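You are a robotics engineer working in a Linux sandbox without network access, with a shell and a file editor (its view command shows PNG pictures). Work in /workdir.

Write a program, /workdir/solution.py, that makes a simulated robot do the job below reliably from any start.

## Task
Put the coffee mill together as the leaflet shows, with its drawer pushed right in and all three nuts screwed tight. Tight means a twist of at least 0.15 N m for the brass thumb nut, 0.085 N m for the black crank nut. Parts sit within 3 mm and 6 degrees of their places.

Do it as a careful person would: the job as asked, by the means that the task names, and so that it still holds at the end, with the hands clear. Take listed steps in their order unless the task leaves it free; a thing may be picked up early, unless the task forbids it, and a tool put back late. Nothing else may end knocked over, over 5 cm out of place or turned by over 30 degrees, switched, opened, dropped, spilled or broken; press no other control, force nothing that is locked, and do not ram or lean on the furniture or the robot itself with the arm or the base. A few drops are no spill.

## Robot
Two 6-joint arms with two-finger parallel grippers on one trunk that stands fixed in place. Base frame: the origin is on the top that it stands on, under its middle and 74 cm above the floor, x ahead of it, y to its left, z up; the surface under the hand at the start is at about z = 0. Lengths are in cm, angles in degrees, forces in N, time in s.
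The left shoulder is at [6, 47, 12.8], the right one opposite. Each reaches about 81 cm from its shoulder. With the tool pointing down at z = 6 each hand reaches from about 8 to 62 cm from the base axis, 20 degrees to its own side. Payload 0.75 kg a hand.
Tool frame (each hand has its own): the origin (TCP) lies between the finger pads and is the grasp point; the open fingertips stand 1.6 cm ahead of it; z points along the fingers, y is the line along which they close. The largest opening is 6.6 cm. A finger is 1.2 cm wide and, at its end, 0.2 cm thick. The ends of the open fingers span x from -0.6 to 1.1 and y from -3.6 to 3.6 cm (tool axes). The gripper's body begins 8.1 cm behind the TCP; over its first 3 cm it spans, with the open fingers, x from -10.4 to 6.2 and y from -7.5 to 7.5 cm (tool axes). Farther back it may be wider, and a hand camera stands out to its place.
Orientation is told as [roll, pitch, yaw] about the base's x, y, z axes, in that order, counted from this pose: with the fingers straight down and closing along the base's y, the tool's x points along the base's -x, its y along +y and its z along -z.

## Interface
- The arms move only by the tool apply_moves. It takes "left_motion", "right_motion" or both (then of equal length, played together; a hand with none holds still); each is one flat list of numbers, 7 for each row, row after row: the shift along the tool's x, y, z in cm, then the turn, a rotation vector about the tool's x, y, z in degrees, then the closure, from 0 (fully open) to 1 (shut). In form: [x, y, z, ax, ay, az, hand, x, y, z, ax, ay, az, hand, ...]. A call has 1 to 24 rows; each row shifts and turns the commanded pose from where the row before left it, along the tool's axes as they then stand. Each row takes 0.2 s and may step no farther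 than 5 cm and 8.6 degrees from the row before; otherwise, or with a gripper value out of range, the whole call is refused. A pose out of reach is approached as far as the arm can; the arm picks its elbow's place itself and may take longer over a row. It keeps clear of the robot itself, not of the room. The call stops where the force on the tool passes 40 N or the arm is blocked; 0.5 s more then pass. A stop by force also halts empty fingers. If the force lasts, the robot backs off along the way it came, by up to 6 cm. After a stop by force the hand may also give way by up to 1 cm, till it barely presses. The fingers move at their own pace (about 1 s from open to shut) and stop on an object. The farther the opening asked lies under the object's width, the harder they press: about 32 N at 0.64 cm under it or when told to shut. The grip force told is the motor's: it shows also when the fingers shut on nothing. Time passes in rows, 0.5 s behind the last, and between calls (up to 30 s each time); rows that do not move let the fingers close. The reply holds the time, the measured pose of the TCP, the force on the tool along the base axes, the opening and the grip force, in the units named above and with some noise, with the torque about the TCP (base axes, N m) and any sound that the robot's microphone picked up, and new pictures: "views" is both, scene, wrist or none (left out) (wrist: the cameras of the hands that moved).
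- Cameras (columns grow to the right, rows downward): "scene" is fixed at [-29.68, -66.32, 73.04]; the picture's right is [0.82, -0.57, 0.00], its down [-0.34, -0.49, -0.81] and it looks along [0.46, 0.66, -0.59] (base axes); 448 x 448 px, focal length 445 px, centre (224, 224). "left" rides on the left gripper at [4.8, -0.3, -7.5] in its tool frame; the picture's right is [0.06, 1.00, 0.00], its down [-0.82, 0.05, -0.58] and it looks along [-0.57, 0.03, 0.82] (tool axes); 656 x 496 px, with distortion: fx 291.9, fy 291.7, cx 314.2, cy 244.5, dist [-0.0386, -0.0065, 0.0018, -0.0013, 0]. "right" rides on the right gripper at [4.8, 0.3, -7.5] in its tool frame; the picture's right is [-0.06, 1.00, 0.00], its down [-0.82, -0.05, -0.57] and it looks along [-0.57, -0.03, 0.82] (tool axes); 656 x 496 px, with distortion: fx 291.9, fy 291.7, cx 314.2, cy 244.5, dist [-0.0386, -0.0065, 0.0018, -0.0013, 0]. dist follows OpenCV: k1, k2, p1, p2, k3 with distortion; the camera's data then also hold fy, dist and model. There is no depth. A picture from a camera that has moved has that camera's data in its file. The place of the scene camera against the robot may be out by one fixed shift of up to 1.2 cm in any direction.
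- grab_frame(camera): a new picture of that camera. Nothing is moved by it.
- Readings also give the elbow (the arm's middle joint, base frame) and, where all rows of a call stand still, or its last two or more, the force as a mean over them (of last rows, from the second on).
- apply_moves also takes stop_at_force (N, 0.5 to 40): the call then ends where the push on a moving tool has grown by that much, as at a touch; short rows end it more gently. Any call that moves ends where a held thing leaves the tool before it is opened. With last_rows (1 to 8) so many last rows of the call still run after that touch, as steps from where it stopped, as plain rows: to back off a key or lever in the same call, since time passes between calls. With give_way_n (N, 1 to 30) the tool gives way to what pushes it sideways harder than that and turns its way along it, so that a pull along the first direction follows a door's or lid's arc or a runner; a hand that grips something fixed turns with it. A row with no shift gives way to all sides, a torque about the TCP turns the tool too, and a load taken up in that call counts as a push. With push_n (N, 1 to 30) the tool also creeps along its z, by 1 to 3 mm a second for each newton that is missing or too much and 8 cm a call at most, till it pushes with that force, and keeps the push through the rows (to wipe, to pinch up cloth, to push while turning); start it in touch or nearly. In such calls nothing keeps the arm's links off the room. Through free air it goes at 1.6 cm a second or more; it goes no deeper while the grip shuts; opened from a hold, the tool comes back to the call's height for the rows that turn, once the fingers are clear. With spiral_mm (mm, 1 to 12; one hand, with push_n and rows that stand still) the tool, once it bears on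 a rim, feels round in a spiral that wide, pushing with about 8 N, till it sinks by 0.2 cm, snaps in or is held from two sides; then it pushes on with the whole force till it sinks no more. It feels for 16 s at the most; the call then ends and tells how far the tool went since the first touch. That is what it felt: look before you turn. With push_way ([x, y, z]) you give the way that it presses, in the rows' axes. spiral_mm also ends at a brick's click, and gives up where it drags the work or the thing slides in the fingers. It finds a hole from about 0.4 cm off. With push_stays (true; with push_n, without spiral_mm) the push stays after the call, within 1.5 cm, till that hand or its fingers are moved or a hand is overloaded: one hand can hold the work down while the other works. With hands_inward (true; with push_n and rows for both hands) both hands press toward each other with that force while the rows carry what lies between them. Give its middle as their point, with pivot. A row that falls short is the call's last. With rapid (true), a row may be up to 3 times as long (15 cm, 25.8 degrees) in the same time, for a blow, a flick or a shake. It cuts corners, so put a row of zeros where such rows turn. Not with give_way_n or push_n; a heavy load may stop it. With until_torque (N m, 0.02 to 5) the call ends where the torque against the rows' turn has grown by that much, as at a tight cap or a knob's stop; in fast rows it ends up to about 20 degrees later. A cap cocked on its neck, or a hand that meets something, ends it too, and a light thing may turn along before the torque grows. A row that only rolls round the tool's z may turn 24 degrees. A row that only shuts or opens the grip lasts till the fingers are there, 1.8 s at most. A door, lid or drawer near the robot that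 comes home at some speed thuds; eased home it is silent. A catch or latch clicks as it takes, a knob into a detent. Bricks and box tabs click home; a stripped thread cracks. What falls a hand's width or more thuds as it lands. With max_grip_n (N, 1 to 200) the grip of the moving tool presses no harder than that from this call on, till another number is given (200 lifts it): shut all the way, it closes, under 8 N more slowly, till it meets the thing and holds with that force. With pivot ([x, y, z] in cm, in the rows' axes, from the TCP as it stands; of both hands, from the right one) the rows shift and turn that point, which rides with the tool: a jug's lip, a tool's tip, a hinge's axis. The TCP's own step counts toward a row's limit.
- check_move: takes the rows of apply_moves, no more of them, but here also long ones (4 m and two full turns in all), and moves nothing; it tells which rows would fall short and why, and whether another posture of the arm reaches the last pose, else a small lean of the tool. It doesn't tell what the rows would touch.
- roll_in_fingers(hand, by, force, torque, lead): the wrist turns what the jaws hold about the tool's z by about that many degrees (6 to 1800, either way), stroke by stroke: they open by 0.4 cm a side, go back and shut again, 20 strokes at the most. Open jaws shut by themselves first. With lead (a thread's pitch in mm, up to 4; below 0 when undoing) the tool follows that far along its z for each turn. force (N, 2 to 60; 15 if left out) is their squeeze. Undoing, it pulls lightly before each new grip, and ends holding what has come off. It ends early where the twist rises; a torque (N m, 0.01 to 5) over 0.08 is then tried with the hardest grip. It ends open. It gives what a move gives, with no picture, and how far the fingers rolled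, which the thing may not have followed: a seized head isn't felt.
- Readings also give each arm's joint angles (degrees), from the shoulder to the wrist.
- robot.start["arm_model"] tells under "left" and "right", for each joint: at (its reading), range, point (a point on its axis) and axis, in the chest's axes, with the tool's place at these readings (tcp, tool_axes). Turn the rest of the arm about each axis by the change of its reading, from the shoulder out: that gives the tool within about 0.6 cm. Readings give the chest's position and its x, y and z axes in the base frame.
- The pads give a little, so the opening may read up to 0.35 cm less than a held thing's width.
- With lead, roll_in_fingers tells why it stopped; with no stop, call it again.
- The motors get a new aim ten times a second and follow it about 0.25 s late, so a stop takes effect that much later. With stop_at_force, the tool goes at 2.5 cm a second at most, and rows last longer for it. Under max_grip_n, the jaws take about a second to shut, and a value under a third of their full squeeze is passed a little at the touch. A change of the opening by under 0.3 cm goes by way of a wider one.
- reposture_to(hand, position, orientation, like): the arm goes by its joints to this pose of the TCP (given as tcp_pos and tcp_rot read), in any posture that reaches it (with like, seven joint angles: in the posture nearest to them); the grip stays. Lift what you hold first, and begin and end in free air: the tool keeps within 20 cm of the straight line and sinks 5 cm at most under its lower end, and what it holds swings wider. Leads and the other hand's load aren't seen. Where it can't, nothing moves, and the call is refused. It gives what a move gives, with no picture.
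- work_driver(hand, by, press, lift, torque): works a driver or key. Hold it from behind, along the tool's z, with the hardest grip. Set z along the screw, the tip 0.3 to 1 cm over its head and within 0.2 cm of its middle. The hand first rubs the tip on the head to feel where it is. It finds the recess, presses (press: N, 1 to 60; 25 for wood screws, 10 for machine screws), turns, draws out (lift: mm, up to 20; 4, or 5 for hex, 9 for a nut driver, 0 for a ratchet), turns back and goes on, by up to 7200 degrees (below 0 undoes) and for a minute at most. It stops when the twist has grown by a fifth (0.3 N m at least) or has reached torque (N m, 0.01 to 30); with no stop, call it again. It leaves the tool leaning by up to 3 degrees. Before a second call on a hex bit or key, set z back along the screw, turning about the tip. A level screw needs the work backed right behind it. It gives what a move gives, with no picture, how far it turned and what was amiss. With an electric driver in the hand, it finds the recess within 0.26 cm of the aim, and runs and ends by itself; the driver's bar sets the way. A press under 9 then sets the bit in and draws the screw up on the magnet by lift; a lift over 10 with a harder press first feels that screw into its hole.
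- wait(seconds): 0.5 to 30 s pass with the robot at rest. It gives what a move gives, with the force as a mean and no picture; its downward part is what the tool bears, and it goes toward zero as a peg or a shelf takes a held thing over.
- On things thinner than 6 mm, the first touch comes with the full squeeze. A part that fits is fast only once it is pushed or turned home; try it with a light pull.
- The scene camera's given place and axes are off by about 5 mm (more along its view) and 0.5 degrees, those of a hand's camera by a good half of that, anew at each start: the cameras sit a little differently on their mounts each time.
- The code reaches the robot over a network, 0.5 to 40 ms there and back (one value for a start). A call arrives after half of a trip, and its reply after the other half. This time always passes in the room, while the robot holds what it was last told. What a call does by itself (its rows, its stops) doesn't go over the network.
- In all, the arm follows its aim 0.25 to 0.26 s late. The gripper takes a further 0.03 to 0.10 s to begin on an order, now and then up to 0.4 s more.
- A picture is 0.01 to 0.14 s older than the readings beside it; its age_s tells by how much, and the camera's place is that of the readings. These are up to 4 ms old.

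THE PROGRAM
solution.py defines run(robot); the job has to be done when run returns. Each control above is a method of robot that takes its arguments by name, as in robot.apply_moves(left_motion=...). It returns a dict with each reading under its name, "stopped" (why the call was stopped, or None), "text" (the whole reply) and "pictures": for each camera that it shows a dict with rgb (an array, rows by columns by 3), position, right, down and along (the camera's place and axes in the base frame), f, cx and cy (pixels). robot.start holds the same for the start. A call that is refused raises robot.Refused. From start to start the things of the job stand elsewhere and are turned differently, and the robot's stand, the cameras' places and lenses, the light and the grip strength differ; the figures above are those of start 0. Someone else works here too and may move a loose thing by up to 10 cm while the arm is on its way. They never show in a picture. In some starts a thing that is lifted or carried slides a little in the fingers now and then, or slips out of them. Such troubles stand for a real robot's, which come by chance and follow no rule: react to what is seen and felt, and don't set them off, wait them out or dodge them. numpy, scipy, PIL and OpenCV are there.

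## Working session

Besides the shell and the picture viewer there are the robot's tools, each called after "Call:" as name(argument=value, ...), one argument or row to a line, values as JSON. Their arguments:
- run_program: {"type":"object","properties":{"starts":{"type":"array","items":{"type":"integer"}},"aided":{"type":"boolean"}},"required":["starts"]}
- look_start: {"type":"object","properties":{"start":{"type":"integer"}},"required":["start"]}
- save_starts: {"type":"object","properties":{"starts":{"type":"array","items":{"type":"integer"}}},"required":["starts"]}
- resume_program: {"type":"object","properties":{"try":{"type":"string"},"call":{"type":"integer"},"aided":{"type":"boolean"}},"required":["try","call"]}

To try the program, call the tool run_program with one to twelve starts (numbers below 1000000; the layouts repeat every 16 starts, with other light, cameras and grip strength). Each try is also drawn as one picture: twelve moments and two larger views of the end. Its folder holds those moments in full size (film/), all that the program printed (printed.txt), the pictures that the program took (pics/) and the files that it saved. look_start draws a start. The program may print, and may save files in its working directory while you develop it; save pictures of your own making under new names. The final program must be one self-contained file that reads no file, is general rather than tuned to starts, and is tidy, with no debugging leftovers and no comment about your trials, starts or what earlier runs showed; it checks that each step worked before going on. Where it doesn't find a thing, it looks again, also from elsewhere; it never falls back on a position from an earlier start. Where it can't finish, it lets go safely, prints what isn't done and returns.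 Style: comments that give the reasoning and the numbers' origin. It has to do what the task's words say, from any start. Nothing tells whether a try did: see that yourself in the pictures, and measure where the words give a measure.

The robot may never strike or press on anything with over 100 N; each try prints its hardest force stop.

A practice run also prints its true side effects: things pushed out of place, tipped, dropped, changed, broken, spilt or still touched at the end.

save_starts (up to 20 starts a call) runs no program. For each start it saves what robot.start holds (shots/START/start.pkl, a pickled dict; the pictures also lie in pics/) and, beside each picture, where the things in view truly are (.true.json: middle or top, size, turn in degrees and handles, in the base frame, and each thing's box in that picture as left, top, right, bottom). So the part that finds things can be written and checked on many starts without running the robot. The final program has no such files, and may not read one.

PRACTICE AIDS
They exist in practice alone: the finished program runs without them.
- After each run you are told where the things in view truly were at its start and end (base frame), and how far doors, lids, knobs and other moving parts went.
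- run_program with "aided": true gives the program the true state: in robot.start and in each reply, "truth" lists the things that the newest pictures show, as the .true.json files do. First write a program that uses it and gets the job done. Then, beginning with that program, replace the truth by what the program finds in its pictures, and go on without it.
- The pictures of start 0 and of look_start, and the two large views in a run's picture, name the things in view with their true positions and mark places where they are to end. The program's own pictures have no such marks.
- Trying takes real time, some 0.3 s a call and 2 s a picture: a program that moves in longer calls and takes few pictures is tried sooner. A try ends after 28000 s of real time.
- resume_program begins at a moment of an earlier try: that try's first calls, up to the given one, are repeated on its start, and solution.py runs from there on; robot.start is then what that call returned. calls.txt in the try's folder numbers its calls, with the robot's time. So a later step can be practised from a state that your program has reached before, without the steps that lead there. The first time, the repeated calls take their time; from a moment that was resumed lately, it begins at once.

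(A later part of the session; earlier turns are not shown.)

```bash
cd /workdir; cat src/d_parts.py src/e_find.py
```

```text
# ----------------------------------------------------------------------------------------- the parts
# Sizes were measured in close pictures.  Each part's origin is the middle of its underside.

TOP = 10.0  # the case's top face; its front faces its own -x
STUDS = ((-5.6, 5.6), (5.6, -5.6))
FRONT, FLOOR = -6.4, 0.8  # the case's front face and the floor of the drawer's opening

CASE = Shape(
    capped(square(7.5, 0.4, 0), square(7.5, 0.4, 0.6), square(7.3, 0.2, FLOOR), square(6.4, 0, FLOOR),
           square(6.4, 0, 8.6), square(7.1, 0.4, 8.6), square(7.1, 0.4, TOP),
           *turned([(2.5, TOP), (2.5, 8.6), (1.7, 8.6), (1.7, 7.4), (0.45, 7.4), (0.45, 6.4)])),
    box(FRONT - 0.002, -6, -2.9, 2.9, FLOOR, 5.3),  # only the rim of the opening
    *(capped(*turned([(0.3, TOP), (0.3, 11.7)], stud, 12)) for stud in STUDS), pitch=0.2)

DRAWER = Shape(  # origin: behind the front plate
    capped(rect(0, 10.5, -2.8, 2.8, 0), rect(0, 10.5, -2.8, 2.8, 4.25),
           rect(0.4, 10.1, -2.4, 2.4, 4.25), rect(0.4, 10.1, -2.4, 2.4, 0.4)),
    box(-0.5, 0, -3.3, 3.3, 0, 4.7),
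    along_x(capped(*turned([(0.45, 0.5), (0.45, 1.3), (0.9, 1.55), (0.9, 2.35), (0.75, 2.5)], (2.35, 0), 24))), pitch=0.15)

SPINDLE = Shape(
    capped(*turned([(0.4, 0), (0.4, 1.1), (1.54, 1.1), (1.33, 2.3), (0.83, 3.7), (0.52, 3.7), (0.52, 8.9)]),
           hexagon(0.91, 8.9), hexagon(0.91, 10.7), *turned([(0.3, 10.9), (0.3, 11.75), (0.2, 11.85)])))
BLOCK = Shape(capped(square(3.2, 0.5, 0), square(3.2, 0.5, 1.8)), pitch=0.15)

BURR = Shape(ring(*turned([(1.88, 0), (2.27, 0), (2.4, 0.13), (2.4, 2.05), (2.25, 2.2), (1.88, 2.2)])))

EAR_RIM = np.where((loop(1, 0, n=24)[:, :1] < -0.01) & [True, False, False], 3, loop(1.09, 0, (7.92, 0), 24))
EAR = [ring(loop(0.38, 0, (7.92, 0), 24), EAR_RIM, EAR_RIM + [0, 0, 0.42], loop(0.38, 0.42, (7.92, 0), 24)),
       box(-0.58, 0.58, 1.05, 3.9, 3.5, 3.998)]
HOPPER = Shape(  # the ears lie along x, the bridge along y
    ring(*turned([(2.48, 0), (3.35, 0), (3.35, 0.48), (2.88, 0.48), (3.2, 1.3), (3.7, 2.2), (4.02, 3.1), (4.2, 4),
                  (3.89, 4), (3.4, 2.2), (2.48, 0.4)])),
    ring(*turned([(0.86, 2.8), (1.3, 2.8), (1.3, 4), (0.86, 4)])),
    *EAR, *(loft * [-1, -1, 1] for loft in EAR), pitch=0.12)

THUMB_NUT = Shape(capped(*turned([(0.8, 0), (0.8, 1.3), (1.03, 1.5), (1.03, 2.4), (0.89, 2.65)])))
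BUSH = Shape(ring(*turned([(0.56, 0), (0.75, 0), (0.75, 0.8), (1.1, 0.8), (1.1, 1.89), (0.99, 2), (0.56, 2)])))
COVER = Shape(ring(*turned([(1.14, 0), (4.3, 0), (4.3, 0.23), (1.7, 0.32), (1.7, 1.11), (1.61, 1.2), (1.14, 1.2)], n=48)))
COLLAR = Shape(ring(hexagon(0.98, 0), notched(1.94, 0.24, 0), notched(1.94, 0.24, 0.9), hexagon(0.98, 0.9)))
CRANK = Shape(  # the knob lies toward +x
    ring(hexagon(0.98, 0), loop(1.1, 0), loop(1.1, 0.93), hexagon(0.98, 0.93)),
    box(0.9, 6.8, -0.43, 0.43, 0, 0.45), box(-3.7, -0.9, -0.43, 0.43, 0, 0.45),
    capped(*turned([(1.27, 0), (1.27, 1.1), (1.05, 1.3)], (-3.8, 0))),
    capped(*turned([(0.52, 0.45), (0.6, 1), (0.94, 1.9), (0.96, 2.4), (0.65, 3.08)], (6.24, 0), 24)))
CRANK_NUT = Shape(capped(*turned([(1.12, 0), (1.12, 1), (0.99, 1.4), (0.75, 1.7), (0.42, 1.91), (0.1, 2)])))

# The leaflet stands on an easel, facing its own -x; the robot's mast stands at the base's origin.
LEAFLET = Shape(capped(rect(0, 19.3, -21, 21, 0), rect(13, 14, -21, 21, 26.5)), pitch=0.5)
MAST = Shape(capped(*turned([(4.4, 0), (4.4, 4.2), (3.5, 4.2), (3.3, 10)]), loop(1.7, 10, (-0.5, 0)),
                    loop(1.7, 50, (-20.5, 0))), pitch=9)
ARM_FOOT = Shape(capped(*turned([(10.6, 0), (10.6, 1.2), (6, 1.2), (6, 8), (5, 8), (5, 16)], n=18)), pitch=9)
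KEEP_OUT = Shape(capped(*turned([(9.6, 0), (9.6, 15)])), pitch=9)  # what the robot keeps clear round each foot
WALL = Shape(box(51.5, 51.6, -25, 55, 0, 45), pitch=9)  # the table, 60 cm deep, stands against it


# How a part is held: its width there, the place of the fingertips in the part's axes, the hand's yaws
# against it, and how far toward the camera the part lies on the pads (0.35: their middle; 0: the roll axis).
Grip = namedtuple("Grip", "width point yaws ahead", defaults=(range(-180, 180, 15), 0.35))


class Thing:
    """Something on the table.  It is sought by its colour, in a map of the table at the height `level`.

    period is the least turn after which it looks the same; 0 for round things.
    """

    def __init__(self, name, shape, colour=None, level=0.0, period=0, grip=None):
        self.name, self.shape, self.colour, self.level, self.period = name, shape, colour, level, period
        self.grip = grip
        self.pose = None  # on the table; None while unknown, held or mounted

    def hold(self, yaw, lean=0):
        """The tool's pose in the part's axes."""
        return hand_pose(self.grip.point, yaw, lean) @ frame((-self.grip.ahead, 0, -FINGERTIP))

    def alike(self, pose):
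        """The poses in which it looks the same as in this one."""
        return [pose @ flat(0, 0, yaw) for yaw in range(0, 360, self.period or 15)]


# ------------------------------------------------------------------------------------ finding things

CELL = 0.25  # the maps of the table have this grid
MAP_X, MAP_Y = np.float32(np.meshgrid(np.arange(-12, 52, CELL), np.arange(-58, 48, CELL)))


def seen_on_map(view, images, level, hidden):
    """A picture's layers, laid on the map at a height; NaN where it does not show the place."""
    back = inv(view.pose).astype(np.float32)
    x, y, z = (MAP_X * row[0] + MAP_Y * row[1] + (level * row[2] + row[3]) for row in back[:3])
    ahead = x * x + y * y < 1.8 * z * np.abs(z)
    maps = np.full((len(images), *MAP_X.shape), np.nan, np.float32)
    if ahead.any():
        pixels = view.pixels(np.stack([x, y, z], -1))
        shown = ahead & view.within(pixels) & (view.sample(pixels, hidden.astype(np.float32)) < 0.01)
        maps[:, shown] = [view.sample(pixels, image.astype(np.float32))[shown] for image in images]
    return maps


def footprint(shape, yaw):
    """The shape from above as a filter for maps: it weighs its own area against a rim of 0.75 cm."""
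    corners = apply(flat(0, 0, yaw), shape.corners)[:, :2] / CELL
    half = int(np.abs(corners).max()) + 5
    area = np.zeros((2 * half + 1,) * 2, np.uint8)
    for triangle in np.round((corners + half)[shape.triangles] * 8).astype(np.int32):
        cv2.fillConvexPoly(area, triangle, 1, shift=3)
    rim = cv2.dilate(area, cv2.getStructuringElement(cv2.MORPH_ELLIPSE, (7, 7))) - area
    return (area / area.sum() - rim / rim.sum()).astype(np.float32)


def likely_places(evidence, shape, yaws, count):
    """The best (score, pose) matches of a shape's footprint with a map of values from 0 to 1."""
    evidence = np.nan_to_num(evidence, nan=0.35).astype(np.float32)
    scores = np.array([cv2.filter2D(evidence, -1, footprint(shape, yaw)) for yaw in yaws])
    best, places = scores.max(0), []
    for _ in range(count):
        at = np.unravel_index(best.argmax(), best.shape)
        places.append((best[at], flat(MAP_X[at], MAP_Y[at], yaws[scores[:, at[0], at[1]].argmax()])))
        best[np.hypot(MAP_X - MAP_X[at], MAP_Y - MAP_Y[at]) < 1.8] = -1
    return places


def ramp(value, low, high):
    return np.clip((value - low) / (high - low), 0, 1)


def finger_mask(view):
    return cv2.dilate(view.cover(*view.fingers[0]), np.ones((5, 5), np.uint8))


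def about_top(x):
    """A small move of the case, about the middle of its top."""
    return frame((0, 0, TOP)) @ twist(x) @ frame((0, 0, -TOP))


def sight_case(view, guess, sigma, blurs, others=(), starts=(np.zeros(6),)):
    """Fits the case in all six freedoms.  The fit's pose is where this picture's camera has it."""
    base = inv(view.pose) @ guess
    fit = best_fit(lambda: [Outline(view, CASE, lambda x: base @ about_top(x), others, wood_inside)],
                   starts, sigma, blurs, enough=0.85)
    fit.view, fit.seen, fit.pose = view, base @ about_top(fit.x), guess @ about_top(fit.x)
    return fit


def discover_case(view):
    """Finds the case, but for quarter turns, in a picture from above, by its red wood; None if it isn't there."""
    redness = ramp(np.log((view.smooth[..., 0] + 8) / (view.smooth[..., 1] + 8)), 0.1, 0.3)
    top = Shape(box(-7.1, 7.1, -7.1, 7.1, 0, 1), pitch=9)
    places = likely_places(seen_on_map(view, [redness], TOP, finger_mask(view))[0], top, range(-45, 45, 5), 2)
    fit = max((sight_case(view, place, [1, 1, 1, 4, 4, 4], (10, 6, 4, 2, 1, 0.8)) for _, place in places),
              key=lambda fit: fit.score)
    return fit if fit.score > 0.6 and fit.count > 120 else None


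def face_case(sightings):
    """Turns the sightings so that the studs stand where they show, with the front toward the robot."""
    def quarters(fit):
        first = 90 * np.round((yaw_of(sightings[0].pose) - yaw_of(fit.pose)) / 90)
        return [flat(0, 0, first + extra) for extra in (0, -90 * np.sign(yaw_of(sightings[0].pose)))]

    def stud_hits(fit, quarter):
        studs = Outline(fit.view, CASE, lambda x: fit.seen @ quarter, keep=lambda points: points[:, 2] > TOP + 0.1)
        studs.search(None, 3)
        return (studs.strengths * (np.abs(studs.offsets) < 1.2)).max(1).sum()

    choice = np.argmax(np.sum([[stud_hits(fit, quarter) for quarter in quarters(fit)] for fit in sightings], axis=0))
    return [sight_case(fit.view, fit.pose @ quarters(fit)[choice], [1, 1, 1, 4, 4, 4], (2, 1, 0.8)) for fit in sightings]


def calibrate(sightings):
    """Sets the arms' errors so that all sightings agree on one case standing on the table; returns that.

    The wrist's readings are up to several degrees off, those of the big joints under one.
    """
    arms = list(dict.fromkeys(fit.view.arm for fit in sightings))
    sigma = np.r_[np.tile([1, 0.7, 0.7, 3, 3, 3, 0.1, 0.1, 0.15], len(arms)), 99, 99, 999]
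    floor = np.diag(np.square([0.06, 0.06, 0.04, 0.15, 0.15, 0.15]))  # what joint offsets can't explain
    whiten = [np.linalg.cholesky(inv(fit.cov + floor)).T for fit in sightings]
    top = frame((0, 0, TOP))

    def misfit(x):
        rows = []
        for fit, weights in zip(sightings, whiten):
            arm = fit.view.arm
            seen = arm.tool_at(fit.view.joints, x[9 * arms.index(arm):][:9]) @ arm.mount @ fit.seen
            rows.append(weights @ gap(inv(flat(*x[-3:]) @ top) @ seen @ top, np.eye(4)))
        return np.r_[np.ravel(rows), x / sigma]

    first = sightings[0].pose
    x = np.r_[np.zeros(9 * len(arms)), first[:2, 3], yaw_of(first)]
    for _ in range(4):
        now = misfit(x)
        slopes = np.column_stack([(misfit(x + nudge) - now) / 1e-3 for nudge in 1e-3 * np.eye(len(x))])
        x -= np.linalg.lstsq(slopes, now, rcond=None)[0]
    for k, arm in enumerate(arms):
        arm.errors = x[9 * k:9 * k + 9]
    return flat(*x[-3:]), np.sqrt(np.square(misfit(x)[:6 * len(sightings)]).reshape(-1, 6).mean(1))


def colour_maps(view, hidden):
    """How well each pixel suits each kind of thing, from 0 to 1, judged against the table's colour.

    The limits lie between what the table (shadows included) and the parts show in many lights.
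    """
    logs = np.log(view.smooth + 8)
    layers = logs[..., 0] - logs[..., 1], logs[..., 2] - logs[..., 1], logs[..., 1]
    work = (MAP_X > -3) & (MAP_X < 30) & (np.abs(MAP_Y) < 36)
    on_table = seen_on_map(view, layers, 0, hidden)[:, work]
    on_table = on_table[:, ~np.isnan(on_table[0])]
    table = np.median(on_table, axis=1) if on_table.size else np.median(layers, axis=(1, 2))
    red, blue, light = (layer - usual for layer, usual in zip(layers, table))
    maps = {"any": np.maximum(ramp(np.hypot(red, blue), 0.06, 0.16), ramp(-light, 0.8, 1.2)),
            "green": ramp(-red, 0.08, 0.2),
            "brass": ramp(-blue, 0.15, 0.4),
            "beech": ramp(red, 0.08, 0.18) * ramp(-blue, -0.12, -0.02) * ramp(blue, -0.55, -0.4),
            "black": ramp(-light, 0.25, 0.7) * ramp(blue, -0.08, 0.02) * ramp(red, -0.14, -0.06),
            "steel": ramp(blue, 0.04, 0.14),
            "white": ramp(blue, 0.04, 0.14) * ramp(light, -0.8, -0.3)}
    return {kind: image.astype(np.float16) for kind, image in maps.items()}


def in_camera(view, known):
    """(shape, pose) pairs in a camera's axes, less those that can't be in its picture."""
    placed = [(shape, inv(view.pose) @ pose) for shape, pose in known]
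    return [(shape, pose) for shape, pose in placed if view.within(view.pixels(apply(pose, shape.cloud[::7]))).any()]


def locate(shape, guess, views, known, blurs=(8, 5, 3, 2, 1, 0.8), shake=0.15):
    """Fits a shape that rests on the table.  Each camera may be turned a little (shake, degrees)."""
    def placed(x):
        return frame(x[:3]) @ guess @ flat(0, 0, x[3])

    def outline(k, view):
        return Outline(view, shape, lambda x: frame(turn=(*x[4 + 2 * k:6 + 2 * k], 0)) @ inv(view.pose) @ placed(x),
                       in_camera(view, known))

    fit = Fit([outline(k, view) for k, view in enumerate(views)], np.zeros(4 + 2 * len(views)),
              [1, 1, 0.1, 10] + [shake] * 2 * len(views), blurs)
    fit.pose = placed(fit.x)
    return fit


class Search:
    """Seeks things on the table in a set of pictures.  known: (shape, pose) of what is accounted for."""

    def __init__(self, views, known):
        self.views, self.known = views, []
        self.hidden = [finger_mask(view) for view in views]
        for shape, pose in known:
            self.account_for(shape, pose)
        self.colours = [colour_maps(view, hidden) for view, hidden in zip(views, self.hidden)]

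    def account_for(self, shape, pose):
        self.known.append((shape, pose))
        for view, hidden in zip(self.views, self.hidden):
            hidden |= cv2.dilate(view.cover(shape, inv(view.pose) @ pose), np.ones((3, 3), np.uint8))

    def evidence(self, thing):
        """A place counts if no picture shows bare table there, and if it shows the right colour."""
        maps = np.ma.masked_invalid([seen_on_map(view, (colours["any"], colours[thing.colour]), thing.level, hidden)
                                     for view, colours, hidden in zip(self.views, self.colours, self.hidden)])
        return ((maps[:, 0].min(0) + maps[:, 1].mean(0)) / 2).filled(np.nan)

    def shown(self, shape, pose):
        """(view, share of the shape in sight, its colours) for the three pictures that show it best."""
        found = []
        for view, colours, hidden in zip(self.views, self.colours, self.hidden):
            points = apply(inv(view.pose) @ pose, shape.cloud)
            pixels = view.pixels(points)
            column, row = np.round(pixels[view.within(pixels) & (points[:, 2] > 1)]).astype(int).T
            free = hidden[row, column] == 0
            share = free.sum() / len(points)
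            if share > 0.4:
                found.append((share ** 2 / norm(points.mean(0)), view,
                              {kind: image[row[free], column[free]].mean(dtype=float) for kind, image in colours.items()}))
        return [entry[1:] for entry in sorted(found, key=lambda entry: -entry[0])[:3]]

    def judge(self, thing, guess):
        """Fits the thing near a guess.  The fit's worth, 0 to 1, joins its edges and its colour."""
        shown = self.shown(thing.shape, guess)
        if not shown:
            return None
        near = [(shape, pose) for shape, pose in self.known if norm((pose - guess)[:3, 3]) < 25]
        fit = locate(thing.shape, guess, [view for view, _ in shown], near, shake=0.3)
        colour = np.mean([colours[thing.colour] for _, colours in self.shown(thing.shape, fit.pose) or shown])
        fit.worth = fit.score * np.sqrt(colour)
        return fit

    def find(self, thing):
        """The best fit at the likeliest places, or None."""
        yaws = np.arange(0, thing.period, 7.5) if thing.period else [0]
        ways = [np.eye(4)]
        if thing.period == 360:  # a footprint hardly tells one end from the other
            ways.append(flat(*thing.shape.bounds.sum(0)[:2], 180))
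        best = None
        for match, place in likely_places(self.evidence(thing), thing.shape, yaws, 5):
            if match < 0.12 or (best and best.worth > 0.6):
                break
            fits = filter(None, [best] + [self.judge(thing, place @ way) for way in ways])
            best = max(fits, key=lambda fit: fit.worth, default=None)
        return best if best and best.worth > 0.4 and best.count > 40 else None
```

```bash
cd /workdir; cat src/f_cell.py src/g_hand.py src/h_mill.py
```

```text
# ------------------------------------------------------------------------------- what stands where

class Cell:
    """The two arms and all that is known about the table."""

    def __init__(self, robot):
        self.robot = robot
        self.arms = self.left, self.right = Arm(robot, "left"), Arm(robot, "right")
        self.case = Thing("case", CASE)
        self.leaflet = Thing("leaflet", LEAFLET, "any", 0.3)
        self.hopper = Thing("hopper", HOPPER, "green", 0.4, 180, Grip(2.6, (0, 0, 3), (90, -90, 75, 105, -75, -105)))
        self.drawer = Thing("drawer", DRAWER, "beech", 2, 360, Grip(5.6, (2.2, 0, 2.3), (0,)))
        self.block = Thing("spindle block", BLOCK, "beech", 1.5, 90)
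        self.spindle = Thing("spindle", SPINDLE, "steel", 1, 60, Grip(1.04, (0, 0, 5.9)))
        self.cover = Thing("cover", COVER, "brass", 0.2, 0, Grip(3.4, (0, 0, 0.5)))
        self.crank = Thing("crank", CRANK, "steel", 0.4, 360, Grip(2.2, (0, 0, 0.25), (0, 180, 15, -15, 165, -165)))
        self.burr = Thing("ring burr", BURR, "black", 2.1, 0, Grip(4.8, (0, 0, 1.5)))
        self.collar = Thing("collar", COLLAR, "black", 0.6, 60, Grip(3.7, (0, 0, 0.2), range(-165, 180, 30)))
        self.crank_nut = Thing("crank nut", CRANK_NUT, "black", 1, 0, Grip(2.24, (0, 0, 0.25), ahead=0.1))
        self.bush = Thing("bush", BUSH, "white", 1.7, 0, Grip(2.2, (0, 0, 1.05)))
        self.thumb_nuts = [Thing("thumb nut", THUMB_NUT, "brass", 2, 0, Grip(2.06, (0, 0, 1.1), ahead=0)) for _ in STUDS]
        # Large things are sought first: their knobs and bosses could pass for the small ones.
        self.loose = [self.hopper, self.drawer, self.block, self.spindle, self.cover, self.crank, self.burr,
                      self.collar, self.crank_nut, self.bush, *self.thumb_nuts]
        self.mounted = {}  # part: its pose in the case's axes
        self.surveyed = False

    def on_case(self, case=None, but=()):
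        case = self.case.pose if case is None else case
        return [(part.shape, case @ pose) for part, pose in self.mounted.items() if part not in but]

    def known(self, but=()):
        """(shape, pose) of everything whose place is known."""
        things = [thing for thing in (self.case, self.leaflet, *self.loose) if thing.pose is not None and thing not in but]
        return [(MAST, frame()), *((ARM_FOOT, flat(*arm.hinges[0, :2])) for arm in self.arms),
                *((thing.shape, thing.pose) for thing in things), *self.on_case(but=but)]

    def cloud(self, but=()):
        """Points on everything that a hand must keep clear of."""
        points = [apply(pose, shape.cloud) for shape, pose in self.known(but)] + [WALL.cloud]
        points += [apply(flat(*arm.hinges[0, :2]), KEEP_OUT.cloud) for arm in self.arms]
        if not self.surveyed:  # parts are under 13 cm high, and the leaflet stands at the far side
            points += [Shape(box(-6, 45, -40, 40, 12, 13), box(38, 55, -55, 8, 0, 27), pitch=9).cloud]
        return cKDTree(np.concatenate(points), leafsize=32, balanced_tree=False)

    def rest(self, arm):
        if norm((arm.tool - arm.rest_pose())[:3, 3]) > 2:
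            arm.travel(arm.rest_pose(), self.cloud())

    def other(self, arm):
        return self.right if arm is self.left else self.left

    def view_from(self, arm, target, distance, yaw, lean=0, above=22):
        """A picture of a target, from as near the wanted side as the arm can get; None if it can't."""
        cloud = self.cloud()
        for turn, more in itertools.product((0, 20, -20, 45, -45), (0, 7, -7, 15, -15)):
            pose = arm.viewpoint(target, distance, yaw + turn, lean + more, above)
            path = arm.clearance(pose, cloud) > 1.5 and arm.route(pose, cloud)
            if path:
                arm.travel(pose, cloud, path)
                return arm.look()
        return None

    def tour(self, arm, stops, turn=0):
        """Pictures from a list of stops given for the left arm; the right arm's are their mirror image."""
        self.rest(self.other(arm))
        views = [self.view_from(arm, (x, y * arm.side, z), distance, (yaw + turn) * arm.side, lean, above)
                 for (x, y, z), distance, yaw, lean, above in stops]
        return [view for view in views if view]

    def survey(self):
        """Finds the case, learns the arms' errors from it, and finds the parts."""
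        # target, distance, yaw, lean, degrees above the picture's middle
        middle = [((19, 0, TOP), 23, -70, 0, 12), ((19, 0, TOP), 20, -10, 0, 10), ((19, 0, TOP), 20, -135, 0, 8)]
        views, sightings = [], []
        for arm in self.arms:
            for turn in (0, 25, -25):
                new = self.tour(arm, middle, turn)
                views += new
                sightings += filter(None, map(discover_case, new))
                if sum(fit.view.arm is arm for fit in sightings) >= 3:
                    break
            else:
                raise Trouble(f"the {arm.name} hand's camera does not find the case")
            views += self.tour(arm, self.SIDE_STOPS)
        sightings = face_case(sightings)
        self.case.pose, misfits = calibrate(sightings)
        while misfits.max() > 4 and len(sightings) > 4:  # one that disagrees is a wrong fit
            del sightings[misfits.argmax()]
            self.case.pose, misfits = calibrate(sightings)
        for view in views:
            view.pose = view.arm.tool_at(view.joints) @ view.arm.mount
        search = Search(views, self.known())
        self.leaflet.pose = likely_places(search.evidence(self.leaflet), LEAFLET, range(-20, 21, 4), 1)[0][1]
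        search.account_for(LEAFLET, self.leaflet.pose)
        self.surveyed = True
        self.identify(search, [thing for thing in self.loose if thing is not self.spindle])

    SIDE_STOPS = [((6, 12, 0), 30, -100, 0, 22), ((7, 22, 0), 28, -170, 0, 22), ((20, 20, 0), 30, -170, 0, 24),
                  ((5, 30, 0), 28, -100, 14, 24), ((20, 30, 0), 29, -60, 10, 24), ((32, 16, 0), 31, -20, 0, 24)]

    def identify(self, search, things):
        for thing in things:
            fit = search.find(thing)
            thing.pose = fit.pose if fit else None
            if fit:
                search.account_for(thing.shape, thing.pose)
            if fit and thing is self.block:
                self.spindle.pose = raised(thing.pose, 0.7)
                search.account_for(SPINDLE, self.spindle.pose)


# ---------------------------------------------------------------------------------- taking and placing

class Handling(Cell):
    """Picks parts off the table and brings them somewhere."""

    def ease(self, arm, pose, width, cloud):
        """How well a pose suits an arm: its room, less a little for a wound-up wrist.  None if it won't do."""
        joints = arm.joints_for(pose)
        if joints is None or arm.joints_for(raised(pose, 3.5), joints) is None:
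            return None
        room = arm.clearance(pose, cloud, width, enough=1.5)
        return room - abs(joints[5]) / 150 if room > 0.25 else None

    def best_goal(self, arm, thing, hold, goals, cloud):
        """(ease, goal) for the goal that is easiest to reach with the thing held so; None if none will do."""
        eases = [(self.ease(arm, raised(goal @ hold, 1.5), thing.grip.width + 1, cloud), goal) for goal in goals]
        return max((entry for entry in eases if entry[0] is not None), key=lambda entry: entry[0], default=None)

    def grasps(self, thing, goals, leans):
        """Yields (arm, hold) that suit both the thing's place and a goal: upright first, the nearer arm first."""
        cloud = self.cloud(but=[thing])
        for arm in sorted(self.arms, key=lambda arm: norm(arm.hinges[0] - thing.pose[:3, 3])):
            for lean in leans:
                holds = [thing.hold(yaw, lean) for yaw in thing.grip.yaws]
                eases = [self.ease(arm, thing.pose @ hold, thing.grip.width + 1.6, cloud) for hold in holds]
                ranked = []
                for ease, k in sorted(((ease, k) for k, ease in enumerate(eases) if ease is not None), reverse=True)[:5]:
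                    there = self.best_goal(arm, thing, holds[k], goals, cloud)
                    if there:
                        ranked.append((ease + there[0], k))
                yield from ((arm, holds[k]) for _, k in sorted(ranked, reverse=True))

    def spot(self, arm, thing):
        """Looks at a thing from where the hand is.  Returns how far it is from where it was thought to be."""
        view, before = arm.look(), thing.pose
        search = Search([view], self.known(but=[thing]))
        fit = search.judge(thing, before)
        if not fit or fit.worth < 0.5:
            fit = max(filter(None, (fit, search.find(thing))), key=lambda fit: fit.worth, default=None)
        if not fit or fit.worth < 0.4:
            thing.pose = None
            return np.inf
        thing.pose = fit.pose
        if thing is self.collar:  # its notches repeat every 30 degrees, the hole in it every 60
            thing.pose = max((locate(COLLAR, fit.pose @ flat(0, 0, yaw), [view], [], (3, 2, 1, 0.8)) for yaw in (-10, 0, 10)),
                             key=lambda fit: fit.score).pose
        return norm((thing.pose - before)[:2, 3])

    def seek(self, thing):
        """Looks the table over for a thing that is not where it was."""
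        raise Trouble(f"the {thing.name} is nowhere to be seen")

    def reach_for(self, thing, goals, leans):
        """Brings an open hand over the thing.  Returns (arm, hold), or None if no grasp suits."""
        cloud = self.cloud()
        for arm, hold in self.grasps(thing, goals, leans):
            self.rest(self.other(arm))
            hover = raised(thing.pose @ hold, thing.shape.bounds[1, 2] - thing.grip.point[2] + 2)
            if thing is self.spindle:  # open fingers pass down along its shaft
                hover = raised(thing.pose @ hold, 3.5)
            arm.closure = 0.0
            path = arm.route(hover, cloud)
            if path:
                arm.travel(hover, cloud, path)
                return arm, hold
        return None

    def take(self, thing, goals, leans=(0, -12, 12, -24, 24, -35, 35)):
        """Picks a thing up so that it can be brought to one of the goals.  Returns the arm that holds it."""
        for _ in range(6):
            if thing.pose is None:
                self.seek(thing)
            reached = self.reach_for(thing, goals, leans)
            if not reached:
                raise Trouble(f"no hand can get at the {thing.name}")
            arm, hold = reached
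            height, before = (arm.tool - thing.pose @ hold)[2, 3], thing.pose
            if self.spot(arm, thing) > 1:
                continue
            if thing.period in (30, 60):  # keep the hand's heading, to within the part's own pattern
                hold = flat(0, 0, 30 * np.round(yaw_of(inv(thing.pose) @ before) / 30)) @ hold
            arm.settle(raised(thing.pose @ hold, height), 0.25, 3)
            arm.closure = max(0.0, 1 - (thing.grip.width + 1.8) / OPEN)
            stopped = arm.slide(raised(thing.pose @ hold, 0.3), pace=0.4)
            if stopped or self.spot(arm, thing) > 0.6:
                arm.slide(raised(arm.tool, height))
                continue
            arm.settle(thing.pose @ hold, 0.07, 4, point=(0, 0, FINGERTIP))
            arm.grip(0)
            arm.held, arm.grasp = thing, inv(arm.tool) @ thing.pose
            arm.grasp[1, 3] -= apply(arm.grasp, thing.grip.point)[1]  # the jaws draw it to their middle
            if abs(arm.width - thing.grip.width) > 0.5:
                self.let_go(arm, height)
                continue
            thing.pose = None
            arm.slide(raised(arm.tool, 2.5), pace=0.3)
            self.check_load(arm, arm.look())
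            return arm
        raise Trouble(f"the {thing.name} could not be picked up")

    def check_load(self, arm, view):
        """Finds how the held part lies in the fingers now."""
        thing = arm.held
        if arm.width < thing.grip.width - 0.6:
            arm.held = None
            raise Trouble(f"the {thing.name} has left the fingers")
        middle = frame((thing.grip.ahead, 0, FINGERTIP - 0.4))

        def grasp(x):
            return middle @ twist(x) @ inv(middle) @ arm.grasp

        def fitted(sigma, blurs, starts):
            return best_fit(lambda: [Outline(view, thing.shape, lambda x: inv(arm.mount) @ grasp(x))], starts, sigma, blurs, 0.75)

        fit = fitted([0.1, 0.05, 0.05, 0.5, 1, 2], (3, 2, 1.5, 1, 0.8), [np.zeros(6)])
        if fit.score < 0.7:  # it can slide along the pads and turn about the line between them
            slips = [np.array([x, 0, z, 0, tip, 0]) for x, z, tip in
                     ((0, 0, 0), (0, 0.3, 0), (0.3, 0, 0), (-0.3, 0, 0), (0, 0, 10), (0, 0, -10))]
            wide = fitted([0.4, 0.05, 0.4, 1, 12, 6], (9, 6, 4, 2, 1, 0.8), slips)
            fit = wide if wide.score > fit.score + 0.08 else fit
        arm.grasp = grasp(fit.x)
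        return fit

    def let_go(self, arm, rise):
        """Opens the fingers a little, lifts them off the part, and opens them fully."""
        arm.relax()
        arm.grip(max(arm.width, arm.held.grip.width) + 1.2)
        arm.held = None
        arm.slide(raised(arm.tool, rise), pace=0.4)
        arm.grip(OPEN)

    def sink(self, arm, goal, down_to, step=0.35):
        """Lowers the tool to a height over goal.  False if something holds it up.

        The arm gives about 2.5 N for each millimetre that it trails, and lands within about one.
        """
        height = (arm.tool - goal)[2, 3]
        for aim in np.linspace(height, down_to, 1 + max(1, int(np.ceil((height - down_to) / step))))[1:]:
            stopped = arm.slide(raised(goal, aim), touching=True, pace=0.3)
            if stopped or (arm.tool - goal)[2, 3] > aim + 0.2:
                return False
        return True


# --------------------------------------------------------------------------------------- the assembly

class Assembly(Handling):
    """The leaflet's steps."""

    def sight(self, arm, but=()):
        """Looks at the mill.  Returns the picture and the case's pose as this arm has it here."""
        view = arm.look()
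        if arm.held:
            self.check_load(arm, view)
        base = inv(view.pose) @ self.case.pose
        parts = {self.case: np.eye(4), **self.mounted}
        load = [(arm.held.shape, inv(arm.mount) @ arm.grasp)] if arm.held else []

        def outline(part):
            others = [(other.shape, base @ pose) for other, pose in parts.items() if other is not part]
            return Outline(view, part.shape, lambda x: base @ about_top(x) @ parts[part], others + load,
                           wood_inside if part is self.case else any_step)

        large = [part for part in (self.case, self.hopper, self.cover) if part in parts and part not in but]
        fit = best_fit(lambda: [outline(part) for part in large], 0.6 * np.vstack([np.zeros(6), np.eye(6)[:2], -np.eye(6)[:2]]),
                       [0.5, 0.5, 0.15, 0.4, 0.4, 1.5], (9, 6, 4, 2, 1, 0.8), enough=0.65)
        if fit.score < 0.45:
            raise Trouble("the mill is not where it was")
        case = self.case.pose @ about_top(fit.x)
        self.case.pose = flat(*apply(case, (0, 0, TOP))[:2], yaw_of(case))
        return view, case

    def inspect(self, view, case, part, sigma, centre=0.0):
        """Fits a mounted part, which may have shifted, and turned about a height on its axis."""
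        base, pivot = inv(view.pose) @ case, frame((0, 0, centre))
        others = [(CASE, base)] + [(shape, inv(view.pose) @ pose) for shape, pose in self.on_case(case, but=[part])]

        def placed(x):
            return self.mounted[part] @ pivot @ twist(x) @ inv(pivot)

        fit = Fit([Outline(view, part.shape, lambda x: base @ placed(x), others)], np.zeros(6), sigma, (5, 3, 2, 1, 0.8))
        fit.pose = placed(fit.x)
        return fit

    def line_up(self, arm, seat, height):
        """Brings the held part over its seat (in the case's axes).  Returns the tool's pose for that seat."""
        for _ in range(3):
            _, case = self.sight(arm)
            goal = case @ seat @ inv(arm.grasp)
            off = gap(raised(goal, height), arm.tool)
            arm.settle(raised(goal, height), point=arm.grasp[:3, 3])
            if norm(off[:2]) < 0.25 and norm(off[3:]) < 1.5:
                break
        return goal

    def feel(self, arm, goal, down_to):
        """Circles the held part on the rim that it bears on, ever wider, till it sinks in."""
        rim = (arm.tool - goal)[2, 3]
        for radius in (0.06, 0.12, 0.19):
            circle = [frame((*point[:2], rim - 0.22)) @ goal for point in loop(radius, 0, n=10)]
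            arm.follow([arm.joints_for(pose, arm.joints) for pose in circle + circle[:1]], touching=True)
            if (arm.tool - goal)[2, 3] < rim - 0.13 and self.sink(arm, goal, down_to):
                return True
        return False

    def enter(self, arm, seat, gate, turns=(0,)):
        """Takes the held part past a height over its seat at which a close fit begins."""
        for turn in itertools.islice(itertools.cycle(turns), 4):
            goal = self.line_up(arm, seat @ flat(0, 0, turn), gate + 0.3)
            if self.sink(arm, goal, gate - 0.4) or self.feel(arm, goal, gate - 0.4):
                return goal
            arm.slide(raised(goal, gate + 0.4))
        raise Trouble(f"the {arm.held.name} does not go in")

    def bring(self, part, seats, height, **how):
        """Takes a part and carries it to a height over the handiest of its seats.  Returns arm and seat."""
        goals = [self.case.pose @ seat for seat in seats]
        arm = self.take(part, goals, **how)
        cloud = self.cloud()
        best = self.best_goal(arm, part, inv(arm.grasp), goals, cloud)
        if not best:
            raise Trouble(f"the {part.name} lies wrong in the fingers")
        arm.travel(raised(best[1] @ inv(arm.grasp), height), cloud)
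        return arm, inv(self.case.pose) @ best[1]

    def mount(self, part, seat, clear, gates, turns=(0,)):
        """Lowers a part onto its seat.  Above the height `clear` it touches nothing; gates: see enter."""
        arm, seat = self.bring(part, part.alike(seat), clear + 1.2)
        if self.spindle in self.mounted:  # first over the spindle's tip, wherever that leans
            tip = apply(self.mounted[self.spindle], SPINDLE.bounds[1] * [0, 0, 1])
            lean = frame((*(tip - seat[:3, 3])[:2], 0))
        else:
            lean = np.eye(4)
        goal = self.line_up(arm, lean @ seat, clear + 0.5)
        for gate in gates:
            if not self.sink(arm, goal, gate + 0.5, 0.9):
                raise Trouble(f"the {part.name} is caught above its seat")
            goal = self.enter(arm, seat, gate, turns)
        self.sink(arm, goal, 0.2, 0.6)
        self.sink(arm, goal, -0.4, 0.3)
        left = (arm.tool - goal)[2, 3]
        self.mounted[part] = seat
        self.let_go(arm, 3.5)
        view, case = self.sight(arm, but=[part])
        fit = self.inspect(view, case, part, [0.04, 0.04, 0.2, 2, 2, 2])
        if part is self.spindle or self.spindle in self.mounted:
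            self.mounted[self.spindle] = self.inspect(view, case, self.spindle, [0.02, 0.02, 0.03, 2, 2, 3]).pose
        return left, fit

    def screw_on(self, nut, seat, gate, torque):
        arm, seat = self.bring(nut, nut.alike(seat), gate + 1.5, leans=(0,))
        goal = self.line_up(arm, seat, gate + 0.4)
        self.sink(arm, goal, 0, 0.25)
        for _ in range(5):
            reply = self.robot.roll_in_fingers(hand=arm.name, by=1800, force=15, torque=torque, lead=1.0)
            arm.read(reply)
            say((arm.tool - goal)[:3, 3], reply["text"].splitlines()[-3:])
            if "torque" in str(reply["stopped"]) or "twist" in str(reply["stopped"]):
                break
        self.mounted[nut] = seat
        arm.closure = 1 - arm.width / OPEN
        self.let_go(arm, 3.5)
        view, case = self.sight(arm)
        return self.inspect(view, case, nut, [0.04, 0.04, 0.4, 1, 1, 2])

    def steps(self):
        def seat(z, yaw=-90):
            return flat(0, 0, yaw, z)

        return [("survey", self.survey),
                ("spindle", lambda: self.mount(self.spindle, seat(6.4), 3.6, [1.1])),
                ("ring burr", lambda: self.mount(self.burr, seat(8.6), 9.7, [1.4])),
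                ("hopper", lambda: self.mount(self.hopper, seat(TOP, -45), 8.3, [1.7])),
                ("first thumb nut", lambda: self.screw_on(self.thumb_nuts[0], flat(*STUDS[0], 0, 10.42), 1.3, 0.25)),
                ("second thumb nut", lambda: self.screw_on(self.thumb_nuts[1], flat(*STUDS[1], 0, 10.42), 1.3, 0.25)),
                ("bush", lambda: self.mount(self.bush, seat(13.2), 5.1, [4.1, 0.8])),
                ("cover", lambda: self.mount(self.cover, seat(14), 4.3, [1.2])),
                ("collar", lambda: self.mount(self.collar, seat(15.25), 3, [2], (0, 30))),
                ("crank", lambda: self.mount(self.crank, seat(16.15), 2.1, [1.1])),
                ("crank nut", lambda: self.screw_on(self.crank_nut, seat(17.08), 1.2, 0.14))]
```

```bash
cd /workdir; for f in mk.sh harness.py main.py lg.py dbg.py fake.py; do echo "## $f"; cat dev/$f; done
```

```text
## mk.sh
#!/bin/sh
# usage: mk.sh 'json config' [checkpoint]
cd /workdir; cat src/[a-z]_*.py dev/harness.py dev/main.py > solution.py; echo "$1" > tmp/dev.json; [ -n "$2" ] && echo /workdir/runs/$2 > tmp/resume.txt; python -m pyflakes solution.py 2>/dev/null | head; python -m py_compile solution.py
## harness.py


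# ---- development harness (never part of the final program)
import pickle as _pk, json as _js, os as _os, time as _tm, builtins as _bi, traceback as _tb
np.set_printoptions(precision=2,suppress=True,linewidth=220)
class Tap:
    def __init__(s,robot,start,n=0):
        s.robot,s.start,s.n,s.Refused=robot,start,n,robot.Refused; s.calls=[]; s.views=[]; s.tag=''; s.truth={}; s.t=0; s.note(robot.start)
    def note(s,o):
        s.last=o; s.t=o.get('t',s.t)
        for t in o.get('truth') or []: s.truth[t['name']]=t
    def __getattr__(s,name):
        f=getattr(s.robot,name)
        def call(**k):
            o=f(**k); s.n+=1; s.note(o); s.calls.append((s.n,name,s.tag,k,{a:b for a,b in o.items() if a not in('pictures',)}))
            if o.get('stopped'): say('STOP',o['stopped'][:150])
            return o
        return call
TAP=None
def say(*a):
    with open('trace.txt','a') as f: _bi.print('[%d %.0f]'%(TAP.n,TAP.t),*[('%.3f'%x if isinstance(x,float) else x) for x in a],file=f)
_look=Arm.look
def _rec(a):
    v=_look(a); p=dict(TAP.last['pictures'][a.name]); p['rgb']=cv2.imencode('.png',p['rgb'])[1]; v.n=TAP.n
    TAP.views.append(dict(n=TAP.n,name=a.name,pic=p,tag=TAP.tag,joints=v.joints,width=a.width,truth=TAP.last.get('truth'),errors=a.errors,mount=a.mount,pose=v.pose,held=a.held and a.held.name,grasp=a.grasp)); return v
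Arm.look=_rec
def _plain(v,things):
    if isinstance(v,Thing): return ('@thing',things.index(v))
    if isinstance(v,dict): return ('@dict',[(_plain(k,things),_plain(x,things)) for k,x in v.items()])
    if isinstance(v,list): return ('@list',[_plain(x,things) for x in v])
    if v is None or isinstance(v,(int,float,str,np.ndarray,np.generic,tuple)): return v
    raise TypeError
def _unplain(v,things):
    if isinstance(v,tuple) and v and isinstance(v[0],str):
        if v[0]=='@thing': return things[v[1]]
        if v[0]=='@dict': return {_unplain(k,things):_unplain(x,things) for k,x in v[1]}
        if v[0]=='@list': return [_unplain(x,things) for x in v[1]]
    return v
def _objects(c): things=[c.case,c.leaflet,*c.loose]; return things,[c,*c.arms,*things]
def checkpoint(c,label):
    things,objs=_objects(c); state=[]
    for o in objs:
        d={}
        for k,v in vars(o).items():
            if k in('reply','level','period','colour','robot') or (o in things and k not in('pose','home')): continue
            try: d[k]=_plain(v,things)
            except (TypeError,ValueError): pass
        state.append(d)
    _pk.dump(dict(start=TAP.start,state=state,n=TAP.n,label=label),open('ck_%d.pkl'%TAP.n,'wb')); say('CHECKPOINT',label)
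def begin(robot,Class):
    """returns the cell, and the checkpoint's label if this is a resumed try"""
    global TAP
    ck=None
    if robot.start.get('t',0)>0 or 'arm_model' not in robot.start: ck=_pk.load(open(open('/workdir/tmp/resume.txt').read().strip(),'rb'))
    TAP=Tap(robot,ck['start'] if ck else robot.start,ck['n'] if ck else 0); c=Class(TAP)
    if ck:
        things,objs=_objects(c)
        for o,d in zip(objs,ck['state']): vars(o).update({k:_unplain(v,things) for k,v in d.items()})
        if 'left_tcp_pos' in robot.start:
            for a in c.arms: a.read(robot.start)
    return c,ck and ck['label']
def finish(): _pk.dump(dict(log=TAP.views,calls=TAP.calls,start=TAP.start,fits=getattr(TAP,'fits',[])),open('log.pkl','wb'))
## main.py
_fit=Fit.__init__
def _fit2(s,outlines,x,sigma,blurs):
    _fit(s,outlines,x,sigma,blurs)
    if TAP and getattr(outlines[0].view,'n',0) and TAP.tag!='survey':
        TAP.fits.append([(o.view.n,NAMES.get(id(o.shape),'?'),s.score,(o.at+o.across*o.shift(s.x)[:,None]).astype(np.float16),o.hits(s.x),s.x) for o in outlines])
Fit.__init__=_fit2
NAMES={id(v):k for k,v in list(globals().items()) if isinstance(v,Shape)}
def _show(r):
    if isinstance(r,Fit): return 'fit %.2f/%d%s %s'%(r.score,r.count,' w%.2f'%r.worth if hasattr(r,'worth') else '',r.x[:6])
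    if isinstance(r,np.ndarray) and r.shape==(4,4): return '(%.2f %.2f %.2f y%.1f t%.1f)'%(*r[:3,3],yaw_of(r if r[2,2]>0 else r@frame(turn=FINGERS_DOWN)),min(tilt_of(r),180-tilt_of(r)))
    if isinstance(r,(Arm,Thing)): return r.name
    if isinstance(r,(tuple,list)): return ' '.join(_show(x) for x in r[:6])
    if isinstance(r,float): return '%.2f'%r
    return '' if isinstance(r,(View,cKDTree)) else str(r)[:60]
def watch(C,name,extra=None,args=True):
    if not hasattr(C,name): return
    f=getattr(C,name)
    def g(s,*a,**k):
        r=f(s,*a,**k); say(name,_show(a) if args else '','->',_show(r),*(extra(s,r,*a,**k) if extra else ())); return r
    setattr(C,name,g)
def _true(name):
    t=[t for t in TAP.last.get('truth') or TAP.truth.values() if name.split()[-1] in t['name'] and name.split()[0] in t['name'] and (name!='hopper' or 'iron' in t['name']) and (name!='crank' or 'steel' in t['name']) and (name!='spindle' or 'steel' in t['name'])]
    return ['TRUE %s y%d t%d z%s'%(x['centre'][:2],x['yaw'],x['tilt'],x['foot_top_z'][0]) for x in t]
watch(Search,'judge',lambda s,r,t,g:() if TAP.tag=='survey' else ()) if 0 else None
watch(Handling,'spot',lambda s,r,a,t:(_show(t.pose),'%.2f'%TAP.fits[-1][0][2] if TAP.fits else '',*_true(t.name)))
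watch(Handling,'reach_for',args=False)
watch(Handling,'check_load',lambda s,r,a,v:('w%.2f'%a.width,'grasp',a.grasp[:3,3],*_true(a.held.name)),args=False)
watch(Handling,'sink',lambda s,r,a,g,*x:('at',gap(a.tool,g),'F',a.force.round()),args=True)
watch(Assembly,'sight',lambda s,r,a,**k:('%.2f'%TAP.fits[-1][0][2],*_true('case')),args=False)
watch(Assembly,'feel',lambda s,r,a,g,*x:('at',gap(a.tool,g)),args=False)
watch(Assembly,'inspect',lambda s,r,v,c,p,*x:(p.name,_show(r.pose),*_true(p.name)),args=False)
_settle=Arm.settle
def _settle2(a,goal,*x,**k):
    n=TAP.n; r=_settle(a,goal,*x,**k); say('settle',r,TAP.n-n,gap(a.tool,goal)); return r
Arm.settle=_settle2
def run(robot):
    cfg=_js.load(open('/workdir/tmp/dev.json')); c,label=begin(robot,Assembly); TAP.fits=[]; t0=_tm.process_time()
    steps=c.steps(); names=[n for n,_ in steps]
    try:
        for name,f in steps[names.index(label)+1 if label else 0:]:
            if name in cfg.get('skip',()): continue
            TAP.tag=name; r=f(); say('DONE',name,_show(r),'cpu %.0f'%(_tm.process_time()-t0)); print(name,'%.0f'%TAP.t,end='; '); checkpoint(c,name)
            if name==cfg.get('until'): break
    except Exception as e:
        say(_tb.format_exc()); print('FAILED',TAP.tag,repr(e)[:150])
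    finally: finish()
## lg.py
import sys,os; sys.path.insert(0,'/workdir/dev')
from dbg import *
import fake
os.system('cd /workdir; cat src/[a-z]_*.py > tmp/sol_%d.py'%os.getpid()); S=fake.load('/workdir/tmp/sol_%d.py'%os.getpid()); os.remove('/workdir/tmp/sol_%d.py'%os.getpid())
globals().update({k:v for k,v in vars(S).items() if k[0]!='_'})
class R: pass
class Log:
    def __init__(s,run):
        D=s.D=pickle.load(open(f'/workdir/runs/{run}/log.pkl','rb')); r=R(); r.start=D['start']; s.arms={n:Arm(r,n) for n in('left','right')}; s.calls=D.get('calls'); s.log=D['log']
    def view(s,d):
        if isinstance(d,int): d=[e for e in s.log if e['n']==d][0]
        p=dict(d['pic']); a=s.arms[d['name']]
        if p['rgb'].ndim<3: p['rgb']=cv2.imdecode(p['rgb'],1)
        a.joints,a.width,a.errors=d['joints'],d['width'],d['errors']; a.mount=d.get('mount',a.mount); a.robot=R(); a.robot.grab_frame=lambda camera:{'pictures':{camera:p}}
        v=a.look(); v.tag,v.n,v.truth,v.d=d['tag'],d.get('n'),d['truth'],d; return v
    def views(s,tag=None): return [s.view(d) for d in s.log if tag is None or d['tag']==tag]
SH={'spindle block':BLOCK,'spindle':SPINDLE,'drawer':DRAWER,'ring burr':BURR,'iron hopper':HOPPER,'bush':BUSH,'cover':COVER,'collar':COLLAR,'steel crank':CRANK,'thumb nut':THUMB_NUT,'crank nut':CRANK_NUT,'leaflet':LEAFLET,'case':CASE}
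def true_pose(t):
    k=[k for k in SH if k in t['name']][0]; x,y,z=t['centre']; yaw=t['yaw']
    if k=='drawer': return k,flat(x,y,yaw+90)@flat(-4,0)
    if k=='steel crank': return k,flat(x,y,yaw)@flat(-1.1,0)
    if k=='leaflet': return k,flat(x,y,yaw+90)@flat(-9.65,0)
    return k,flat(x,y,yaw+90*(k=='case'),.7*(k=='spindle'))
def crop(v,shape,pose,size=400,pad=16,gamma=.65,tag=None):
    u=v.pixels(apply(inv(v.pose)@pose,shape.corners)); lo,hi=np.clip(u.min(0)-pad,0,[655,495]).astype(int),np.clip(u.max(0)+pad,0,[656,496]).astype(int)
    if (hi-lo).min()<5: return np.zeros((9,9,3),np.uint8)
    return pic(v.rgb[lo[1]:hi[1],lo[0]:hi[0]],size/(hi-lo).max(),gamma,tag)
def target(v):
    key={'hopper':'iron hopper','crank':'steel crank'}.get(v.tag,v.tag)
    P=[p for p in map(true_pose,v.truth) if p[0]==key]
    return min(P,key=lambda p:norm((p[1]-v.pose)[:3,3])) if P else (None,None)

import glob
def layout(n):
    T={}
    for f in glob.glob(f'/workdir/shots/{n}/**/*.true.json',recursive=True):
        d=json.load(open(f)); d=d if isinstance(d,list) else next(v for v in d.values() if isinstance(v,list))
        for t in d: T[t['name']+(str(t['centre']) if 'thumb' in t['name'] else '')]=t
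    return [true_pose(t) for t in T.values()]
## dbg.py
import pickle,cv2,numpy as np,json
np.set_printoptions(precision=2,suppress=True,linewidth=200)
def montage(ims,cols,out='/workdir/tmp/m.png'):
    H=max(i.shape[0] for i in ims);W=max(i.shape[1] for i in ims)
    ims=[cv2.copyMakeBorder(i,0,H-i.shape[0],0,W-i.shape[1],0) for i in ims]
    while len(ims)%cols: ims.append(np.zeros_like(ims[0]))
    cv2.imwrite(out,np.vstack([np.hstack(ims[i:i+cols]) for i in range(0,len(ims),cols)]))
def pic(rgb,sc=1,gamma=.8,tag=None):
    im=cv2.resize((255*(rgb[:,:,::-1]/255.)**gamma).astype(np.uint8),None,fx=sc,fy=sc,interpolation=cv2.INTER_CUBIC if sc>1 else cv2.INTER_AREA)
    if tag: cv2.putText(im,str(tag),(3,14),0,0.5,(0,255,255),1)
    return im
def dots(im,uv,col,sc):
    for p in uv:
        if np.all(np.abs(p)<3000): cv2.circle(im,tuple(np.round(((p+0.5)*sc-0.5)*4).astype(int)),2 if sc<2 else 4,col,-1,cv2.LINE_AA,2)
def overlay(fits,size=None,sc=1,tag=None,view=None,pad=14):
    """size: crop round the outlines and scale to that many pixels"""
    os=[(o,f.x) for f in fits for o in f.outlines]; view=view or os[0][0].view; os=[(o,x) for o,x in os if o.view is view]
    now=[o.at+o.across*o.shift(x)[:,None] for o,x in os]; u=np.concatenate(now)
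    if size and len(u): lo,hi=np.maximum(u.min(0)-pad,0),np.minimum(u.max(0)+pad,[656,496]); sc=min(5,size/(hi-lo).max())
    im=pic(view.rgb,sc)
    for (o,x),p in zip(os,now):
        h=o.hits(x); dots(im,p[h],(0,255,255),sc); dots(im,p[~h],(255,0,255),sc)
    if size and len(u): im=im[int(lo[1]*sc):int(hi[1]*sc),int(lo[0]*sc):int(hi[0]*sc)].copy()
    if tag: cv2.putText(im,str(tag),(3,14),0,0.45,(255,255,255),1)
    return im
## fake.py
from scipy.spatial.transform import Rotation
import pickle,numpy as np,importlib.util,sys,time
def load(path='/workdir/solution.py'):
    sp=importlib.util.spec_from_file_location('sol',path); m=importlib.util.module_from_spec(sp); sys.modules['sol']=m; sp.loader.exec_module(m); return m
class Fake:
    """kinematic stand-in, to catch plain errors before a real try"""
    class Refused(Exception): pass
    def __init__(s,S,n):
        s.S=S; s.start=pickle.load(open(f'/workdir/shots/{n}/start.pkl','rb')); s.o=dict(s.start); s.arms={h:S.Arm(s,h) for h in('left','right')}; s.n=0; s.t=0
    def apply_moves(s,**k):
        S=s.S; s.n+=1
        for h,a in s.arms.items():
            if h+'_motion' not in k: continue
            R=np.reshape(k[h+'_motion'],(-1,7)); T=a.reading; q=a.joints; s.t+=.5+.2*len(R)
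            for r in R:
                assert 0<=r[6]<=1 and np.linalg.norm(r[:3])<=5 and np.linalg.norm(r[3:6])<=8.6,r
                T=T@S.twist(r); q=a.unchain(T,q)
            s.o.update({h+'_tcp_pos':T[:3,3],h+'_tcp_rot':Rotation.from_matrix(T[:3,:3]@S.FINGERS_DOWN).as_euler('xyz',degrees=True),h+'_joint angles':np.insert(q,2,0),h+'_width':6.6*(1-r[6])}); a.read(s.o)
        return dict(s.o)
    def check_move(s,**k): return {'text':'every row is in reach'}
    def grab_frame(s,camera):
        a=s.arms[camera]; C=a.reading@a.told_mount
        if getattr(s,'pics',None):
            p=min((d['pic'] for d in s.pics if d['name']==camera),key=lambda p:np.linalg.norm(p['position']-C[:3,3])+20*np.linalg.norm(p['right']-C[:3,0])); return {'pictures':{camera:p}}
        return {'pictures':{camera:dict(s.start['pictures'][camera],position=C[:3,3],right=C[:3,0],down=C[:3,1],along=C[:3,2])}}
if __name__=='__main__':
    import os; os.chdir('/workdir/tmp'); S=load(); r=Fake(S,int(sys.argv[1])); r.pics=len(sys.argv)>2 and pickle.load(open(f'/workdir/runs/{sys.argv[2]}/log.pkl','rb'))['log']; t=time.time(); S.run(r); print('calls',r.n,'sim',r.t,'cpu',time.time()-t)
```

View /workdir/start0/pics/000_scene.png

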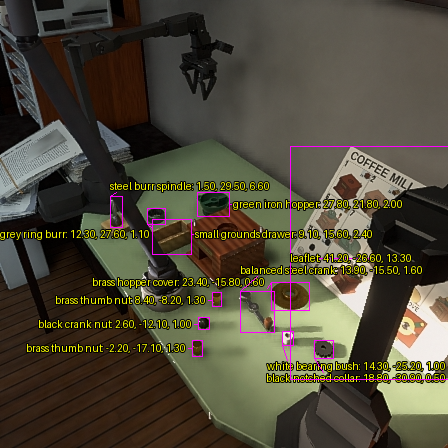

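```bash
cd /workdir; dev/mk.sh '{}'; timeout 500 python dev/fake.py 8 009_start8 2>&1 | tail -20; tail -30 tmp/trace.txt
```

```text
survey 0; FAILED survey TypeError("cannot pickle 'module' object")
calls 21 sim 57.900000000000006 cpu 26.02743172645569
[62 0] DONE survey None cpu 33
[62 0] Traceback (most recent call last):
  File "/workdir/solution.py", line 1500, in run
    TAP.tag=name; r=f(); say('DONE',name,_show(r),'cpu %.0f'%(_tm.process_time()-t0)); print(name,'%.0f'%TAP.t,end='; '); checkpoint(c,name)
                                                                                                                          ~~~~~~~~~~^^^^^^^^
  File "/workdir/solution.py", line 1445, in checkpoint
    _pk.dump(dict(start=TAP.start,state=state,n=TAP.n,label=label),open('ck_%d.pkl'%TAP.n,'wb')); say('CHECKPOINT',label)
    ~~~~~~~~^^^^^^^^^^^^^^^^^^^^^^^^^^^^^^^^^^^^^^^^^^^^^^^^^^^^^^^^^^^^^^^^^^^^^^^^^^^^^^^^^^^^
TypeError: cannot pickle 'module' object
```

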